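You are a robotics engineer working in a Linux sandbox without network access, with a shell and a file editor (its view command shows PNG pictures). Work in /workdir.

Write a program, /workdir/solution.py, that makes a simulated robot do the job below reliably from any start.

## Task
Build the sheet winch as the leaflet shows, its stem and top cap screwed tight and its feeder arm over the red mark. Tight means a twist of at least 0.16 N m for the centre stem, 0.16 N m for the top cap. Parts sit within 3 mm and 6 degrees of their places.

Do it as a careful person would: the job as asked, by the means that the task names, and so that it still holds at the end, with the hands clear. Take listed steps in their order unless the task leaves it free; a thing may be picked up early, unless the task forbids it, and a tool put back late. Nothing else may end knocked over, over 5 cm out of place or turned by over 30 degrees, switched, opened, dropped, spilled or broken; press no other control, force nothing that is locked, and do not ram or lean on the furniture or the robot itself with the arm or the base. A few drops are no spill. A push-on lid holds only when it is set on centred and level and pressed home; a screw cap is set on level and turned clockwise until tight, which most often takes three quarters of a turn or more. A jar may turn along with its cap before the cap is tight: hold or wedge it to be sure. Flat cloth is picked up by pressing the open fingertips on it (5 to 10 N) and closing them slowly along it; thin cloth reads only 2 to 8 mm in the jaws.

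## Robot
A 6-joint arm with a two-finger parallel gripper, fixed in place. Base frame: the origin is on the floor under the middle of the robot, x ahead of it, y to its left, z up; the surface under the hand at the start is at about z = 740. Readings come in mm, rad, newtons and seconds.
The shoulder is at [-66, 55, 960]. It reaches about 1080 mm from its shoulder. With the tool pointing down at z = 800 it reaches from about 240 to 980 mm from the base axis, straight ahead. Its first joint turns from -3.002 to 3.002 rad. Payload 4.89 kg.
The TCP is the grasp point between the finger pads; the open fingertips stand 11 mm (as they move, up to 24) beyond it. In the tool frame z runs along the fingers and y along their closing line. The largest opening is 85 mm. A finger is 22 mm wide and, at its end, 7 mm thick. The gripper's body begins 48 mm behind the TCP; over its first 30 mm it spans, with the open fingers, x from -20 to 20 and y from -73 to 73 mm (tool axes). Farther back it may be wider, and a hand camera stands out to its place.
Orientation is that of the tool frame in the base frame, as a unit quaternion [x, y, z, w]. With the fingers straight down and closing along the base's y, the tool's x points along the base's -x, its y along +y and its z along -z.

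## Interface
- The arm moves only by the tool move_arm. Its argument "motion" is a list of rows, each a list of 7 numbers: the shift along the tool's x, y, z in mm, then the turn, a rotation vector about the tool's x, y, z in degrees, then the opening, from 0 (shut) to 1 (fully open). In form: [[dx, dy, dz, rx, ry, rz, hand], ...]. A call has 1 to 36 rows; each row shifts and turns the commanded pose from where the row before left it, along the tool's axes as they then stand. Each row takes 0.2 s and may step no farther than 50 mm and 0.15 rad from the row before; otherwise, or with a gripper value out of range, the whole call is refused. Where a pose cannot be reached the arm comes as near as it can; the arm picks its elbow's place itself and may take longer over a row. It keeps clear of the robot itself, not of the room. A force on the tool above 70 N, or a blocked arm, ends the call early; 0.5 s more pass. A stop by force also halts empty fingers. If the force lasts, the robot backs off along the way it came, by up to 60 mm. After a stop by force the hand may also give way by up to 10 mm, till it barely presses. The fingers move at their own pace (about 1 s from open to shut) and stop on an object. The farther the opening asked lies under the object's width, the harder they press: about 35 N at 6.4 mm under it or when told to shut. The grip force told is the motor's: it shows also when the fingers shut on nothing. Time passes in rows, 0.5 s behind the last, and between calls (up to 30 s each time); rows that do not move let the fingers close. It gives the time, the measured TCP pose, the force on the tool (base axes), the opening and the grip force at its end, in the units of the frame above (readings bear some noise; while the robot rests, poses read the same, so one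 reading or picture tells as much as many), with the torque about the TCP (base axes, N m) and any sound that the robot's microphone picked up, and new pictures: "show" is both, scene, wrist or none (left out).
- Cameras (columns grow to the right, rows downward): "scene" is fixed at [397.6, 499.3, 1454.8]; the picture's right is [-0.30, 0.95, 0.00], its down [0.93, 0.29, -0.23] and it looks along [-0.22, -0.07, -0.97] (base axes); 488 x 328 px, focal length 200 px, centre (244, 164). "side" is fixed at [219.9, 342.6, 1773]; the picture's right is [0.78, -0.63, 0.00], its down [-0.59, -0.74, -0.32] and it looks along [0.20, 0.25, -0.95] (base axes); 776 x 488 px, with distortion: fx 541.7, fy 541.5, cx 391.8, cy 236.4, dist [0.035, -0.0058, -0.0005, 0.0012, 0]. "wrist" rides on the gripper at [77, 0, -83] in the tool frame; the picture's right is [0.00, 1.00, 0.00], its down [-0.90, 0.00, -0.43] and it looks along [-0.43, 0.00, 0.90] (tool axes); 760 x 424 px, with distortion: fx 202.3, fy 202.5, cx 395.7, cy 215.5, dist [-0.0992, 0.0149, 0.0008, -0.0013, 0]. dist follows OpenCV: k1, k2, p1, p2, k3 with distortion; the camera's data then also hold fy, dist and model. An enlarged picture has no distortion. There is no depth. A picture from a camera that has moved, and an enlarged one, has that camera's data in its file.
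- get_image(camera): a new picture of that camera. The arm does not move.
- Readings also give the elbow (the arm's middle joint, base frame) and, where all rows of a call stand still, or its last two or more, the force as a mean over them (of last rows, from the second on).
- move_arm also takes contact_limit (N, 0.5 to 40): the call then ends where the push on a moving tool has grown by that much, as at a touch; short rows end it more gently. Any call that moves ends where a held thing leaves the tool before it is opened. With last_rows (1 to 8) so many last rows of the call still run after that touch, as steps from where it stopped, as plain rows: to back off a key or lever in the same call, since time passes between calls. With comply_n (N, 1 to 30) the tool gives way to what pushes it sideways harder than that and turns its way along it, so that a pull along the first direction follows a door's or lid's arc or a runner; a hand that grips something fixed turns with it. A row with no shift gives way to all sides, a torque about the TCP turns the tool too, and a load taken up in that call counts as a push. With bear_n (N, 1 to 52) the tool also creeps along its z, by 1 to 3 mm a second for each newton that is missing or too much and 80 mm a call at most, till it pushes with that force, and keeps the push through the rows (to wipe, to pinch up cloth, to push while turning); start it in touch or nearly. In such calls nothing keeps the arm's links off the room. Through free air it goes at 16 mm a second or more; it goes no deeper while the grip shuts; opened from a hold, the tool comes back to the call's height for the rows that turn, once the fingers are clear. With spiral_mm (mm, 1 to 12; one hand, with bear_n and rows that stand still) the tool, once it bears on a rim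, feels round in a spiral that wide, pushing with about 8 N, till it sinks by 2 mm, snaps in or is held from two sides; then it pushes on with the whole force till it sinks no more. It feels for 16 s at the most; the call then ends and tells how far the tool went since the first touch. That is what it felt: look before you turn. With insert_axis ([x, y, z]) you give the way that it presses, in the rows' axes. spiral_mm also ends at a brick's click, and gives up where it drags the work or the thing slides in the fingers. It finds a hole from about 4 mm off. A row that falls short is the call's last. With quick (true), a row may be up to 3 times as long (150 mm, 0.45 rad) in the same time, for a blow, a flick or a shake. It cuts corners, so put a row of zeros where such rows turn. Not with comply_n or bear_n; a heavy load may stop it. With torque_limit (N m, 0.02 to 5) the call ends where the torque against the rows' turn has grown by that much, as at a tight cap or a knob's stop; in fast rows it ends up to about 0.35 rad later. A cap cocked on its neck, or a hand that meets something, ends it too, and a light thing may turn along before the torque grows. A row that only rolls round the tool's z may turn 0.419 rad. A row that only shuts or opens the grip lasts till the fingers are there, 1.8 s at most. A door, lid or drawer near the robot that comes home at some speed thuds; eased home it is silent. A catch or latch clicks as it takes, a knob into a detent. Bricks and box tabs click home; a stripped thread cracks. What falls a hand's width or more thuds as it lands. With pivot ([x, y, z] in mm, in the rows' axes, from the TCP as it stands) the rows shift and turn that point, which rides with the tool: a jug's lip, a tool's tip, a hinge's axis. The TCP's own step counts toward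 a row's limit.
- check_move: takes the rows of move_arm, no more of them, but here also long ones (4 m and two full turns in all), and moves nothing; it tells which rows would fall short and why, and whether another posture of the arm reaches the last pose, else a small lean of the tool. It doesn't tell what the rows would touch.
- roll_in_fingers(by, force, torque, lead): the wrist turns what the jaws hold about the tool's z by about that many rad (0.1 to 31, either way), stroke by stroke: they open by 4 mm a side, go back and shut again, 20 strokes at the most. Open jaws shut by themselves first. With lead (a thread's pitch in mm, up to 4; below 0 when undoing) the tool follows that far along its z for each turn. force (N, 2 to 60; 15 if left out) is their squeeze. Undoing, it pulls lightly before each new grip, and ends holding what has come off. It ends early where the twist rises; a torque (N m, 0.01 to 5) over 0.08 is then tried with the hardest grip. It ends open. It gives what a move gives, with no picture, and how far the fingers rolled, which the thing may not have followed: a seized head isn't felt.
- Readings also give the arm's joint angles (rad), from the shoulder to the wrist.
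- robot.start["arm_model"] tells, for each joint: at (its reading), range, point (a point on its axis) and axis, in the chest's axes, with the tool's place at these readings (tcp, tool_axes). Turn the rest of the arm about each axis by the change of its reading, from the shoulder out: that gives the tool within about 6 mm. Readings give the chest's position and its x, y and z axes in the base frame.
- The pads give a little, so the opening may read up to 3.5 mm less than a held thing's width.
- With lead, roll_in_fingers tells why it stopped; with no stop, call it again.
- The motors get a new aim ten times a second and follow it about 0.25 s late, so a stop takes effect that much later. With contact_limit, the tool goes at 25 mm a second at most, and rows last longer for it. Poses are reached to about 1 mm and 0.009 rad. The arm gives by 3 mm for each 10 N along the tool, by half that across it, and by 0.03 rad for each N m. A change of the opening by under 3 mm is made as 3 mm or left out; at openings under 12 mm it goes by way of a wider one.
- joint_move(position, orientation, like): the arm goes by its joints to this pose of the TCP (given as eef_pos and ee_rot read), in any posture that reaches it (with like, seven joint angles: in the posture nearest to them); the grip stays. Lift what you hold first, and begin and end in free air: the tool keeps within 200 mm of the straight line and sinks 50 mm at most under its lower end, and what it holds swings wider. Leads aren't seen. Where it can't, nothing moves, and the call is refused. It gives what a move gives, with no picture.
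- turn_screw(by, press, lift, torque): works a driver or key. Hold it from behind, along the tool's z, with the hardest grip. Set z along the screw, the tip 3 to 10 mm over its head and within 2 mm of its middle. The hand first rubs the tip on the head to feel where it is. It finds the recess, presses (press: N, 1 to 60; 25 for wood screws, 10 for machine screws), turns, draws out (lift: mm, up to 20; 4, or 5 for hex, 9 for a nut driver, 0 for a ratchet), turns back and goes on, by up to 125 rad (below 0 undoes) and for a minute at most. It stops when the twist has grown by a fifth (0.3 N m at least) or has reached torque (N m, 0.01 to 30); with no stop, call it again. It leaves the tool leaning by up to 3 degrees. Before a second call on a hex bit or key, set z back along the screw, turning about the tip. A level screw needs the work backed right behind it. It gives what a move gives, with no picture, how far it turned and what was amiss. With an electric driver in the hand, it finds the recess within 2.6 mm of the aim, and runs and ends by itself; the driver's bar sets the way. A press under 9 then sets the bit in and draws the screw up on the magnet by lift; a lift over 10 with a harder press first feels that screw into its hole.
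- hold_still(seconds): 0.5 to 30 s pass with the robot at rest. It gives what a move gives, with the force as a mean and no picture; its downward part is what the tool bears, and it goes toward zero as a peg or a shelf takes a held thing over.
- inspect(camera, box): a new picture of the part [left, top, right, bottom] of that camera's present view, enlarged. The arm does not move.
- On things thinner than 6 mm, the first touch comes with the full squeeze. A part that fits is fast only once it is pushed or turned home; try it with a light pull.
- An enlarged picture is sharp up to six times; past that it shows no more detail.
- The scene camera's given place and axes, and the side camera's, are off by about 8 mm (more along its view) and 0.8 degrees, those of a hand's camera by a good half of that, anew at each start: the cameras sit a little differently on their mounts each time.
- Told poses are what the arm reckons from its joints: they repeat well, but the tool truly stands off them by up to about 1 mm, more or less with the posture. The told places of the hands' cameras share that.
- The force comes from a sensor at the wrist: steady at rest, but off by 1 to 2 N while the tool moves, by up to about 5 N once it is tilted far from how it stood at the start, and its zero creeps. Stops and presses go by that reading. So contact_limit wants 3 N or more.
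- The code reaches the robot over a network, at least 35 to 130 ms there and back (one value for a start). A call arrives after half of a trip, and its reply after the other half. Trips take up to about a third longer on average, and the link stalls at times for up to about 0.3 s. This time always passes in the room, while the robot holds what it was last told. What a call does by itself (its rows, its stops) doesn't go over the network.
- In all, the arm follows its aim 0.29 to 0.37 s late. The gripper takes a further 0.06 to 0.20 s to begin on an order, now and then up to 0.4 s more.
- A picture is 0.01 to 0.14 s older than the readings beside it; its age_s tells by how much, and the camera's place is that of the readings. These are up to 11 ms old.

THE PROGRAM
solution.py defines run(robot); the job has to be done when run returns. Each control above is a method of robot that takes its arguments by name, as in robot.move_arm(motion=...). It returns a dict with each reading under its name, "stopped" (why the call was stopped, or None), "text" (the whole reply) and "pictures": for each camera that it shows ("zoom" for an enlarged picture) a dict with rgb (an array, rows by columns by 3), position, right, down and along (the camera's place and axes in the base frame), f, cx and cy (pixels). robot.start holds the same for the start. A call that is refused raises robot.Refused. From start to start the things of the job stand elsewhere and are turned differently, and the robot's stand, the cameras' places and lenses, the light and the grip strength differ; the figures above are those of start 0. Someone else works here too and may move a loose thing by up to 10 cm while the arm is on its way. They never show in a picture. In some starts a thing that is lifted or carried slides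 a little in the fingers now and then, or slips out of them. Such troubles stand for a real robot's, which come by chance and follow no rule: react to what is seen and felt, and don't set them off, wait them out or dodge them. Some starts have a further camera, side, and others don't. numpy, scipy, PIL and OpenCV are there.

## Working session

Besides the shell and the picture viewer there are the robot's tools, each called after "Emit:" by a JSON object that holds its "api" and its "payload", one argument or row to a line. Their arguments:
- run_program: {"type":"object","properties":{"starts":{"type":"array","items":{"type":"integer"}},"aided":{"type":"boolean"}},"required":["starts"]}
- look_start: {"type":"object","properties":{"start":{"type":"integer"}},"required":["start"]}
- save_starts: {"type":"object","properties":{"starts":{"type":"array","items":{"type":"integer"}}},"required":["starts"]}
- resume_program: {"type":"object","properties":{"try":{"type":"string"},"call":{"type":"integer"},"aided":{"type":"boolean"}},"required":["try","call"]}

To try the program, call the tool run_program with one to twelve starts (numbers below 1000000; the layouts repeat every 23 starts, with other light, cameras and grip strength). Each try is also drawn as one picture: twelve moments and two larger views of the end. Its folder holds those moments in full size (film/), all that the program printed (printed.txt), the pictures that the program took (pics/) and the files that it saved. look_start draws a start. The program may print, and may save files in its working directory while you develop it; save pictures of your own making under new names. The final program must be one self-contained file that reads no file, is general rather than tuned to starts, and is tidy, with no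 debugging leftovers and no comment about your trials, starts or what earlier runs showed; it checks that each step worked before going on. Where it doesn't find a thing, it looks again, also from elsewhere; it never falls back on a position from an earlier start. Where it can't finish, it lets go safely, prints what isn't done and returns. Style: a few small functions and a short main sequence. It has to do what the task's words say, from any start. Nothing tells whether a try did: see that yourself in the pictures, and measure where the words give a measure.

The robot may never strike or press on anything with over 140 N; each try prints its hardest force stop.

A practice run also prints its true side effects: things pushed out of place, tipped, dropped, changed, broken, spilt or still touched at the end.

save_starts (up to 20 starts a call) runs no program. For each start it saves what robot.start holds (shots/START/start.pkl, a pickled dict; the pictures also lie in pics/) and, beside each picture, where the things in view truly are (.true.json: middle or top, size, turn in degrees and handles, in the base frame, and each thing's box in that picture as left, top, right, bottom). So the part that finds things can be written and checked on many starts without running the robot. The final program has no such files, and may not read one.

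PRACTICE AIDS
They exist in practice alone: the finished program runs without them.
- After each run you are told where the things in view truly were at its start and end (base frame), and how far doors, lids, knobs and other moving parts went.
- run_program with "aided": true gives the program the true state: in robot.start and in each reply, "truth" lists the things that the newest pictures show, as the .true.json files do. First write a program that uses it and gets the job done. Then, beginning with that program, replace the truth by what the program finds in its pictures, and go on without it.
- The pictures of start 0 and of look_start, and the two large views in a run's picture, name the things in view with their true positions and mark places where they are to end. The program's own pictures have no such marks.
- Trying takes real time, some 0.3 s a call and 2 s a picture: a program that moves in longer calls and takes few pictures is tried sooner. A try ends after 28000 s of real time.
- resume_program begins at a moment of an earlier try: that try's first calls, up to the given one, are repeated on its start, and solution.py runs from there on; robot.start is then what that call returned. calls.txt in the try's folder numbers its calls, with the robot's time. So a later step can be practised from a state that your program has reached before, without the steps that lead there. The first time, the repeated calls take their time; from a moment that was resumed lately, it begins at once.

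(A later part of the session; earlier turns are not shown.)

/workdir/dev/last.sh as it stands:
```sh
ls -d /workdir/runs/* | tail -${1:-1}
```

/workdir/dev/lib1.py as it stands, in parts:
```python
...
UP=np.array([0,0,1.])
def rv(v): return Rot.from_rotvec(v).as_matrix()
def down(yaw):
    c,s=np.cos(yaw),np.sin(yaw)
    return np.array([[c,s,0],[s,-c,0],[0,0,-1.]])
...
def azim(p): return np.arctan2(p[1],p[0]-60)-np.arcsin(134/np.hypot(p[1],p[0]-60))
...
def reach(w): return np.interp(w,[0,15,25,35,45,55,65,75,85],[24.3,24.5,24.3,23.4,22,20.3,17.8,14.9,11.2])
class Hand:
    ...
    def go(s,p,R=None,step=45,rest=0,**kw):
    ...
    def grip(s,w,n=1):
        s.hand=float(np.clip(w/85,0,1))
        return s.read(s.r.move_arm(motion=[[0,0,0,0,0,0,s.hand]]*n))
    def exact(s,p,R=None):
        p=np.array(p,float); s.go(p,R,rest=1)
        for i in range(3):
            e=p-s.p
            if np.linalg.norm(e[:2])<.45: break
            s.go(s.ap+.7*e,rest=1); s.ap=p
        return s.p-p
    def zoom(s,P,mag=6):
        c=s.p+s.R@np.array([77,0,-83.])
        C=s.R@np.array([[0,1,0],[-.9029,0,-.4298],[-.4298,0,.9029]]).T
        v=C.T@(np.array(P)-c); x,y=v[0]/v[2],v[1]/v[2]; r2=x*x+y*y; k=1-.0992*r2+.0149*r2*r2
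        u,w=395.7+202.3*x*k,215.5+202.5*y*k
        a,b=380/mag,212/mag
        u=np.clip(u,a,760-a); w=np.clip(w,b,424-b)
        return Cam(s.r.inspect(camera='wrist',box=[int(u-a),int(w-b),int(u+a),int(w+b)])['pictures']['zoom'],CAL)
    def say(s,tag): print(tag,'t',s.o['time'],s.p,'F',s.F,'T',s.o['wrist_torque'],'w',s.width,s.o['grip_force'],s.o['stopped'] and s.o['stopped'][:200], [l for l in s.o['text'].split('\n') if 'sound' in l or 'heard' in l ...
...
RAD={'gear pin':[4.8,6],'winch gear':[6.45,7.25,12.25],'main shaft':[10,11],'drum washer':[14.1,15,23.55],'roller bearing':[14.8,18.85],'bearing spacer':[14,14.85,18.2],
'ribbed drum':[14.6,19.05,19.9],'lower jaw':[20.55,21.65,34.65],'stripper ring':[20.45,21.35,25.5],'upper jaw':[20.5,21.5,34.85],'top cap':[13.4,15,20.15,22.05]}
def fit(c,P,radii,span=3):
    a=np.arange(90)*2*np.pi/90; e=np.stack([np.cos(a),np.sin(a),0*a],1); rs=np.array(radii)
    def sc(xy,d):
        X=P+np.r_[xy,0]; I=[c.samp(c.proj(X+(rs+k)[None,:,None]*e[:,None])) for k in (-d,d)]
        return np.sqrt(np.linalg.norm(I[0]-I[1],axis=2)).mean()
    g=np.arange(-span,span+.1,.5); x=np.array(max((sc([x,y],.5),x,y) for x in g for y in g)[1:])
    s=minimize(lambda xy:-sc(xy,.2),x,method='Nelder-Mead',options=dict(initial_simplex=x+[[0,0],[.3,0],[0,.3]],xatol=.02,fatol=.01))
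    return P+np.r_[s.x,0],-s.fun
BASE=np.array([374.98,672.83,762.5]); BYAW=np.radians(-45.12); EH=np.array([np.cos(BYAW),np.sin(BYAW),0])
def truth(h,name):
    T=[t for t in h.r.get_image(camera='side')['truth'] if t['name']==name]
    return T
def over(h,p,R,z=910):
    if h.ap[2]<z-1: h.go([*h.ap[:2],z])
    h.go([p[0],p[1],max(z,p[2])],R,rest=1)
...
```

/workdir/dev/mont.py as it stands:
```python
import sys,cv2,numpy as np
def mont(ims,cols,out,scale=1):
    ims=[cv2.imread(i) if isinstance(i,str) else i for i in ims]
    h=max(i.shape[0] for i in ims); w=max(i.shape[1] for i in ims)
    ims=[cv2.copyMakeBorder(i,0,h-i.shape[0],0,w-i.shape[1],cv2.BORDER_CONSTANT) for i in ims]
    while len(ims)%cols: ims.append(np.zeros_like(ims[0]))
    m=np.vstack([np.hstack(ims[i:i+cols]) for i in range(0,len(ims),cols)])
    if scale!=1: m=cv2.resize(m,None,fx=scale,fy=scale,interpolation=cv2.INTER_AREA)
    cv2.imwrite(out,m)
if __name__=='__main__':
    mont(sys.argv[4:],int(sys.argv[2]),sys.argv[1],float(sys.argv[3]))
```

Emit:
{"api": "run_program", "payload": {
  "starts": [0],
  "aided": true
}}

```text
start 0: the program ran to its end; ended at 130 s after 29 calls; force stops 0; side effects: none; picture: runs/009_start0/film.png
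truly, at the start (base frame, mm): gear pin middle [430.0, 892.0, 754.0], turned -103.0 degrees; winch gear middle [230.0, 557.0, 747.0], turned -134.0 degrees; gear pin middle [352.0, 534.0, 754.0], turned 144.0 degrees; winch gear middle [322.0, 776.0, 747.0], turned -45.0 degrees; main shaft middle [266.0, 921.0, 807.0], turned -36.0 degrees; drum washer middle [243.0, 729.0, 756.0], turned -36.0 degrees; roller bearing middle [179.0, 837.0, 750.0], turned -171.0 degrees; roller bearing middle [191.0, 621.0, 750.0], turned 74.0 degrees; bearing spacer middle [96.0, 905.0, 746.0], turned 125.0 degrees; ribbed drum middle [615.0, 323.0, 795.0], turned -33.0 degrees; lower jaw middle [501.0, 470.0, 744.0], turned -175.0 degrees; stripper ring middle [644.0, 524.0, 743.0], turned -140.0 degrees; upper jaw middle [481.0, 818.0, 745.0], turned -38.0 degrees; feeder arm middle [379.0, 400.0, 744.0], turned 132.0 degrees; centre stem middle [245.0, 812.0, 760.0], turned 145.0 degrees; top cap middle [310.0, 495.0, 749.0], turned -178.0 degrees
truly, at the end (base frame, mm): winch gear middle [230.0, 557.0, 747.0], turned -134.0 degrees; gear pin middle [352.0, 534.0, 754.0], turned 144.0 degrees; winch gear middle [322.0, 776.0, 747.0], turned -45.0 degrees; main shaft middle [266.0, 921.0, 807.0], turned -36.0 degrees; drum washer middle [243.0, 729.0, 756.0], turned -36.0 degrees; roller bearing middle [179.0, 837.0, 750.0], turned -171.0 degrees; roller bearing middle [191.0, 621.0, 750.0], turned 74.0 degrees; bearing spacer middle [96.0, 905.0, 746.0], turned 125.0 degrees; ribbed drum middle [615.0, 323.0, 795.0], turned -33.0 degrees; lower jaw middle [501.0, 470.0, 744.0], turned -175.0 degrees; stripper ring middle [644.0, 524.0, 743.0], turned -140.0 degrees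; upper jaw middle [481.0, 818.0, 745.0], turned -38.0 degrees; centre stem middle [375.0, 672.0, 825.0], turned -97.0 degrees; top cap middle [310.0, 495.0, 749.0], turned -178.0 degrees; washer rest middle [243.0, 729.0, 747.0], turned -36.0 degrees; pin stand middle [305.0, 893.0, 749.0], turned -36.0 degrees
 'yaw': 144.0, 'tilt': 96, 'foot_top_z': [911.0, 989.0]}]
[ 0.24 -0.14  0.28]
hover t 26.6 [368.3 665.8 859.2] F [-1.1 -0.6 -2. ] T [-0.01, 0.03, -0.05] w 26.9 34.4 None []
[{'name': 'centre stem', 'centre': [375.0, 672.0, 845.0], 'size': [48.0, 48.0, 126.0], 'yaw': -106.0, 'tilt': 0, 'foot_top_z': [782.0, 908.0]}]
ins t 29.5 [368.  664.8 843.6] F [-1.7 -1.8 -1.3] T [0.04, -0.09, -0.07] w 26.9 35.0 stopped in row 10: the force on the tool changed by as much as was asked; the commanded pose now lies on the row's line, as far along as the tool got []
short 4.680711761632892
[{'name': 'centre stem', 'centre': [375.0, 672.0, 830.0], 'size': [48.0, 48.0, 126.0], 'yaw': -106.0, 'tilt': 0, 'foot_top_z': [767.0, 893.0]}]
open t 30.9 [368.1 665.1 843.6] F [-1.2 -0.7  1.3] T [0.04, -0.06, -0.06] w 44.4 0.0 None []
[{'name': 'centre stem', 'centre': [375.0, 672.0, 830.0], 'size': [48.0, 48.0, 126.0], 'yaw': -106.0, 'tilt': 0, 'foot_top_z': [767.0, 893.0]}]
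regrip t 40.3 [374.7 672.6 882.8] F [-0.1  0.1  0.6] T [-0.02, -0.01, 0.02] w 44.4 0.1 None []
roll t 106.4 [375.5 671.7 879.7] F [0.  0.5 0.3] T [-0.07, -0.02, 0.0] w 41.7 0.1 None []
time: 106.4
eef_pos: [375.5, 671.7, 879.7]
ee_rot: [0.739, 0.674, 0.0, -0.007]
ft_force: [0.0, 0.5, 0.3]
mean force: [-0.11, 0.39, 0.32]
wrist_torque: [-0.07, -0.02, 0.0]
gripper_width: 41.7
grip_force: 0.1
joint angles: [0.946, 0.696, 0.0, 1.307, 2.005, 1.557, 2.609]
elbow: [213.9, 225.1, 1286.1]
chest position: [0.1, 0.1, 960.1]
chest axes: [[1.0, 0.0, 0.0], [0.0, 1.0, 0.0], [0.0, 0.0, 1.0]]
fingers rolled: 18.151
strokes: 7
[{'name': 'centre stem', 'centre': [375.0, 672.0, 825.0], 'size': [48.0, 48.0, 126.0], 'yaw': -66.0, 'tilt': 0, 'foot_top_z': [762.0, 888.0]}]
roll t 130.0 [375.5 671.8 879.8] F [-0.1  0.2  0.3] T [-0.03, -0.04, 0.03] w 41.1 0.2 the twist at the wrist rose to the torque asked for []
time: 130.0
eef_pos: [375.5, 671.8, 879.8]
ee_rot: [0.792, -0.611, -0.005, -0.002]
ft_force: [-0.1, 0.2, 0.3]
mean force: [-0.22, 0.25, 0.31]
wrist_torque: [-0.03, -0.04, 0.03]
gripper_width: 41.1
grip_force: 0.2
joint angles: [0.948, 0.696, 0.0, 1.307, 2.007, 1.56, -0.881]
elbow: [213.9, 225.1, 1286.1]
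chest position: [0.1, 0.1, 960.1]
chest axes: [[1.0, 0.0, 0.0], [0.0, 1.0, 0.0], [0.0, 0.0, 1.0]]
fingers rolled: 0.489
strokes: 2
stopped: the twist at the wrist rose to the torque asked for
[{'name': 'centre stem', 'centre': [375.0, 672.0, 825.0], 'size': [48.0, 48.0, 126.0], 'yaw': -97.0, 'tilt': 0, 'foot_top_z': [762.0, 888.0]}]
```

```bash
cd /workdir; D=$(sh dev/last.sh); cat $D/printed.txt | cut -c1-330 | head -24;  python3 dev/mont.py pics/m.png 2 1 $D/pics/*_zoom.png; cat $D/calls.txt | tail -22
```

```text
[ 0.06 -0.35 -0.4 ]
down t 13.4 [234.4 803.3 768.6] F [-1.8 -0.9  1.3] T [0.08, -0.08, -0.05] w 45.2 0.0 None []
grip t 14.9 [234.4 803.3 768.8] F [-1.5 -0.5  2. ] T [0.02, -0.04, -0.07] w 26.9 35.2 None []
[-0.74  0.   -0.67] [50.06  0.   58.56]
up t 18.1 [234.  803.7 959.5] F [-1.5 -0.3 -2.5] T [-0.02, -0.01, -0.11] w 26.9 34.7 None []
[{'name': 'centre stem', 'centre': [244.0, 813.0, 950.0], 'size': [48.0, 48.0, 126.0], 'yaw': 144.0, 'tilt': 96, 'foot_top_z': [911.0, 989.0]}]
[ 0.24 -0.14  0.28]
hover t 26.6 [368.3 665.8 859.2] F [-1.1 -0.6 -2. ] T [-0.01, 0.03, -0.05] w 26.9 34.4 None []
[{'name': 'centre stem', 'centre': [375.0, 672.0, 845.0], 'size': [48.0, 48.0, 126.0], 'yaw': -106.0, 'tilt': 0, 'foot_top_z': [782.0, 908.0]}]
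ins t 29.5 [368.  664.8 843.6] F [-1.7 -1.8 -1.3] T [0.04, -0.09, -0.07] w 26.9 35.0 stopped in row 10: the force on the tool changed by as much as was asked; the commanded pose now lies on the row's line, as far along as the tool got []
short 4.680711761632892
[{'name': 'centre stem', 'centre': [375.0, 672.0, 830.0], 'size': [48.0, 48.0, 126.0], 'yaw': -106.0, 'tilt': 0, 'foot_top_z': [767.0, 893.0]}]
open t 30.9 [368.1 665.1 843.6] F [-1.2 -0.7  1.3] T [0.04, -0.06, -0.06] w 44.4 0.0 None []
[{'name': 'centre stem', 'centre': [375.0, 672.0, 830.0], 'size': [48.0, 48.0, 126.0], 'yaw': -106.0, 'tilt': 0, 'foot_top_z': [767.0, 893.0]}]
regrip t 40.3 [374.7 672.6 882.8] F [-0.1  0.1  0.6] T [-0.02, -0.01, 0.02] w 44.4 0.1 None []
roll t 106.4 [375.5 671.7 879.7] F [0.  0.5 0.3] T [-0.07, -0.02, 0.0] w 41.7 0.1 None []
time: 106.4
eef_pos: [375.5, 671.7, 879.7]
ee_rot: [0.739, 0.674, 0.0, -0.007]
ft_force: [0.0, 0.5, 0.3]
mean force: [-0.11, 0.39, 0.32]
wrist_torque: [-0.07, -0.02, 0.0]
gripper_width: 41.7
grip_force: 0.1
8 16.2 s move_arm
9 18.1 s move_arm
10 18.1 s inspect
11 18.2 s get_image
12 24.1 s move_arm
13 25.6 s move_arm
14 26.6 s move_arm
15 26.7 s inspect
16 26.8 s get_image
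17 29.5 s move_arm
18 29.6 s get_image
19 30.9 s move_arm
20 30.9 s get_image
21 32.2 s move_arm
22 33.5 s move_arm
23 35.6 s move_arm
24 35.6 s inspect
25 40.3 s move_arm
26 106.4 s roll_in_fingers
27 106.5 s get_image
28 130.0 s roll_in_fingers
29 130.0 s get_image
```

View /workdir/pics/m.png

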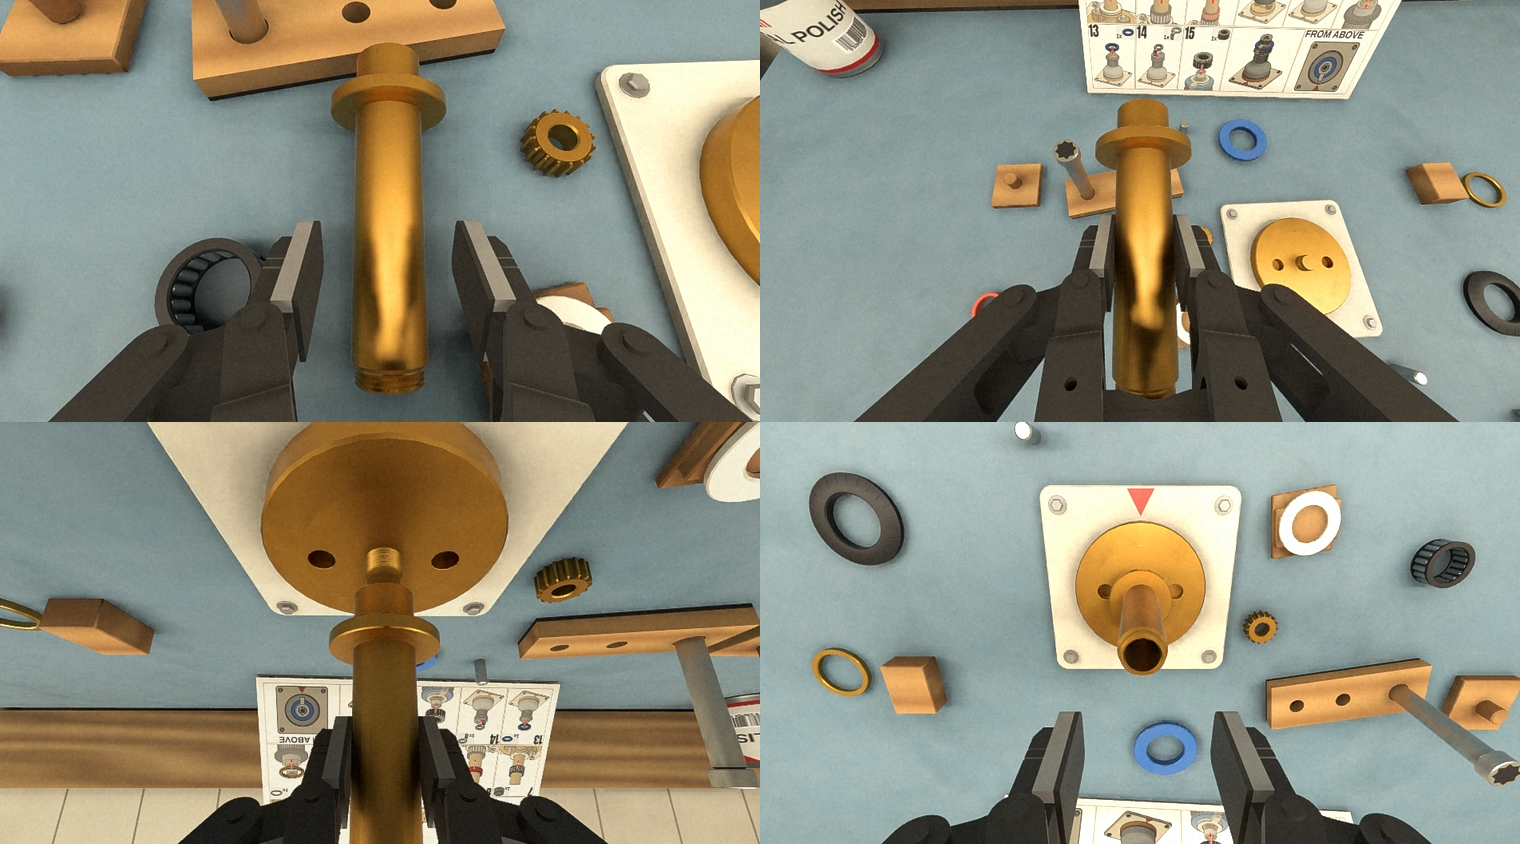

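```bash
cd /workdir; cat > dev/e7.py <<'EOF'
import json
T0=[("main shaft",[266,921,807],871),("drum washer",[243,729,756],758),("roller bearing",[179,837,750],760),("roller bearing",[191,621,750],760),("bearing spacer",[96,905,746],752),
("ribbed drum",[615,323,795],850),("lower jaw",[501,470,744],749),("stripper ring",[644,524,743],746),("upper jaw",[481,818,745],750),("top cap",[310,495,749],759)]
def pick2(h,t,roll,lean,tipz,width,Z=960,squeeze=10,margin=14,pitch=0):
    P=np.array([*t[1][:2],t[2]+.5]); 
    for tt in truth(h,t[0]):
        if np.hypot(*(np.array(tt['centre'][:2])-P[:2]))<110 and abs(tt['foot_top_z'][1]-t[2])<2: P[:2]=tt['centre'][:2]
    h.hand=min(85,width+margin)/85
    R=down(azim(P)+np.pi+2.8); over(h,P-77*R[:,0],R,Z)
    P2,sc=fit(h.zoom(P,5 if t[2]<800 else 3),P,RAD[t[0]]); print(t[0],'fit',P2-P,sc); P=P2
    R=down(azim(P)+np.pi+roll)@rv([0,lean,0]); G=np.r_[P[:2],tipz+11*abs(np.sin(lean))]; p=G-R[:,2]*reach(width)
    over(h,p,R,Z)
    print(' exact',h.exact(p+UP*(P[2]-tipz+8),R))
    h.go(p,step=10,contact_limit=6); h.say(' down')
    h.grip(width-squeeze); h.say(' grip')
    off=h.R.T@(P-h.p); off[1]=0; print(' off',off)
    h.go(h.ap+UP*25,step=10); h.go([*h.ap[:2],Z],rest=2); h.say(' up')
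    return off,lean
def put(h,name,g,height,entry,stop,width,Z=960):
    off,lean=g
    R=down(BYAW+np.pi*1.5)@rv([0,lean,0]); p=np.r_[BASE[:2],entry+height]-R@off
    h.go([*p[:2],max(Z,p[2]+10)],R); print(' exact',h.exact(p+UP*5,R)); h.zoom(h.p+h.R@off,2)
    q=p-UP*(entry-stop)
    h.go(q-UP*2,step=3,contact_limit=8); h.say(' ins'); print('  bottom at',(h.p+h.R@off)[2]-height)
    h.zoom(h.p+h.R@off,2)
    h.grip(min(85,width+10)); h.say(' open'); h.go([*h.ap[:2],Z]); h.zoom(BASE+UP*80,2); print([(t['centre'],t['tilt'],t['foot_top_z']) for t in truth(h,name)])
def run(robot):
    h=Hand(robot); h.go(h.ap+UP*80,down(BYAW+np.pi*1.5))
    g=pick2(h,T0[0],2.8,.2,857,22,Z=1040); put(h,'main shaft',g,127,888.5,775,22,Z=1040)
    g=pick2(h,T0[1],1.57-.5,0,754.5-3,47); put(h,'drum washer',g,4,903,830,47)
    g=pick2(h,T0[2],0,0,745,38); put(h,'roller bearing',g,20,903,825,38)
    g=pick2(h,T0[4],0,0,742,36); put(h,'bearing spacer',g,12,903,830,36)
    g=pick2(h,T0[3],0,0,745,38); put(h,'roller bearing',g,20,903,825,38)
    g=pick2(h,T0[5],0,0,829,40,Z=1050); put(h,'ribbed drum',g,110,903,762,40,Z=1050)
    g=pick2(h,T0[6],0,0,741.5,70); put(h,'lower jaw',g,9,903,845,70)
    g=pick2(h,T0[7],0,0,741.5,52); put(h,'stripper ring',g,6,903,850,52)
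EOF
cat dev/lib1.py dev/e7.py > solution.py
```

```text
(no output)
```

Emit:
{"api": "resume_program", "payload": {
  "try": "009_start0",
  "call": 29,
  "aided": true
}}

```text
start 0: the program ran to its end; ended at 426 s after 185 calls; force stops 0; side effects: none; picture: runs/010_start0/film.png
truly, at the start (base frame, mm): gear pin middle [430.0, 892.0, 754.0], turned -103.0 degrees; winch gear middle [230.0, 557.0, 747.0], turned -134.0 degrees; gear pin middle [352.0, 534.0, 754.0], turned 144.0 degrees; winch gear middle [322.0, 776.0, 747.0], turned -45.0 degrees; main shaft middle [266.0, 921.0, 807.0], turned -36.0 degrees; drum washer middle [243.0, 729.0, 756.0], turned -36.0 degrees; roller bearing middle [179.0, 837.0, 750.0], turned -171.0 degrees; roller bearing middle [191.0, 621.0, 750.0], turned 74.0 degrees; bearing spacer middle [96.0, 905.0, 746.0], turned 125.0 degrees; ribbed drum middle [615.0, 323.0, 795.0], turned -33.0 degrees; lower jaw middle [501.0, 470.0, 744.0], turned -175.0 degrees; stripper ring middle [644.0, 524.0, 743.0], turned -140.0 degrees; upper jaw middle [481.0, 818.0, 745.0], turned -38.0 degrees; feeder arm middle [379.0, 400.0, 744.0], turned 132.0 degrees; centre stem middle [245.0, 812.0, 760.0], turned 145.0 degrees; top cap middle [310.0, 495.0, 749.0], turned -178.0 degrees
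truly, at the end (base frame, mm): winch gear middle [230.0, 557.0, 747.0], turned -134.0 degrees; gear pin middle [352.0, 534.0, 754.0], turned 144.0 degrees; winch gear middle [322.0, 776.0, 747.0], turned -45.0 degrees; main shaft middle [266.0, 921.0, 807.0], turned -35.0 degrees; bearing spacer middle [458.0, 613.0, 746.0], turned -92.0 degrees; ribbed drum middle [375.0, 673.0, 818.0], turned -6.0 degrees; lower jaw middle [374.0, 673.0, 854.0], turned -165.0 degrees; stripper ring middle [374.0, 673.0, 862.0], turned -127.0 degrees; upper jaw middle [481.0, 818.0, 745.0], turned -38.0 degrees; feeder arm middle [379.0, 400.0, 744.0], turned 132.0 degrees; centre stem middle [375.0, 672.0, 825.0], turned -97.0 degrees; top cap middle [310.0, 495.0, 749.0], turned -178.0 degrees; washer rest middle [243.0, 729.0, 747.0], turned -36.0 degrees; pin stand middle [305.0, 893.0, 749.0], turned -36.0 degrees; arm rest middle [598.0, 583.0, 752.0], turned -45.0 degrees; winch leaflet middle [598.0, 956.0, 873.0], turned -49.0 degrees
2.0, 812.0]), ([375.0, 672.0, 822.0], 0, [812.0, 832.0])]
ribbed drum fit [0.06 0.76 0.  ] 7.915754318237305
 exact [-0.16 -0.16  1.8 ]
 down t 333.6 [614.6 323.4 853.5] F [0.1 0.5 0.1] T [-0.05, 0.03, 0.03] w 54.4 0.0 None []
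 grip t 334.9 [615.  322.7 853.4] F [-0.7  0.7  1.8] T [0.07, 0.1, -0.02] w 39.6 30.9 None []
 off [-0.38  0.    2.9 ]
 up t 338.1 [ 614.9  323.5 1051.3] F [ 0.   0.6 -5.1] T [-0.09, -0.03, 0.0] w 39.6 31.0 None []
 exact [-0.01 -0.46 -0.1 ]
 ins t 357.0 [374.9 672.5 876. ] F [ 0.1  0.7 -2.7] T [-0.04, -0.01, 0.01] w 39.6 30.5 stopped in row 14: the force on the tool changed by as much as was asked; the commanded pose now lies on the row's line, as far along as the tool got []
  bottom at 763.095869405165
 open t 358.3 [374.9 672.6 876.1] F [0.  0.6 0.3] T [-0.07, -0.02, 0.01] w 50.3 0.1 None []
[([375.0, 672.0, 818.0], 0, [763.0, 873.0])]
lower jaw fit [-0.08  1.67  0.  ] 6.223503112792969
 exact [-0.12  0.13 -0.05]
 down t 374.9 [500.9 471.9 758.1] F [-0.1  0.1  0.1] T [-0.03, -0.02, 0.01] w 84.3 0.1 None []
 grip t 376.2 [500.9 471.8 758.1] F [0.3 0.2 1.2] T [-0.02, 0.04, 0.0] w 70.0 29.9 None []
 off [0.06 0.   8.6 ]
 up t 379.4 [500.9 472.  959.8] F [ 0.   0.  -0.6] T [-0.01, 0.0, 0.01] w 70.0 29.7 None []
 exact [-0.13 -0.38  0.2 ]
 ins t 391.5 [375.  673.6 867.7] F [-0.1  0.1  1.2] T [0.02, -0.06, 0.01] w 70.0 29.4 stopped in row 22: the force on the tool changed by as much as was asked; the commanded pose now lies on the row's line, as far along as the tool got []
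  bottom at 850.1002694027553
 open t 392.7 [374.9 673.5 867.7] F [0.  0.1 0.1] T [0.0, -0.01, 0.01] w 79.6 0.1 None []
[([374.0, 673.0, 854.0], 0, [850.0, 859.0])]
stripper ring fit [0.61 1.09 0.  ] 7.149534225463867
 exact [-0.31 -0.29 -0.01]
 down t 407.6 [644.  524.9 762.3] F [0.1 0.3 0.5] T [-0.04, 0.01, 0.01] w 65.6 0.1 None []
 grip t 408.9 [644.1 524.8 762.4] F [0.1 0.  0.7] T [-0.02, -0.01, 0.0] w 52.0 31.4 None []
 off [-0.58  0.   15.9 ]
 up t 412.1 [644.1 524.8 960.2] F [ 0.1  0.3 -0.5] T [-0.04, 0.02, 0.0] w 52.0 30.6 None []
 exact [ 0.23  0.78 -0.2 ]
 ins t 423.1 [374.9 673.6 881.2] F [ 0.2 -0.5  1.1] T [0.05, -0.03, 0.01] w 52.0 31.3 stopped in row 19: the force on the tool changed by as much as was asked; the commanded pose now lies on the row's line, as far along as the tool got []
  bottom at 859.2993458878975
 open t 424.3 [374.9 673.6 881.3] F [-0.2 -0.3  0.7] T [0.04, -0.03, 0.01] w 61.5 0.1 None []
[([374.0, 673.0, 862.0], 0, [859.0, 865.0])]
```

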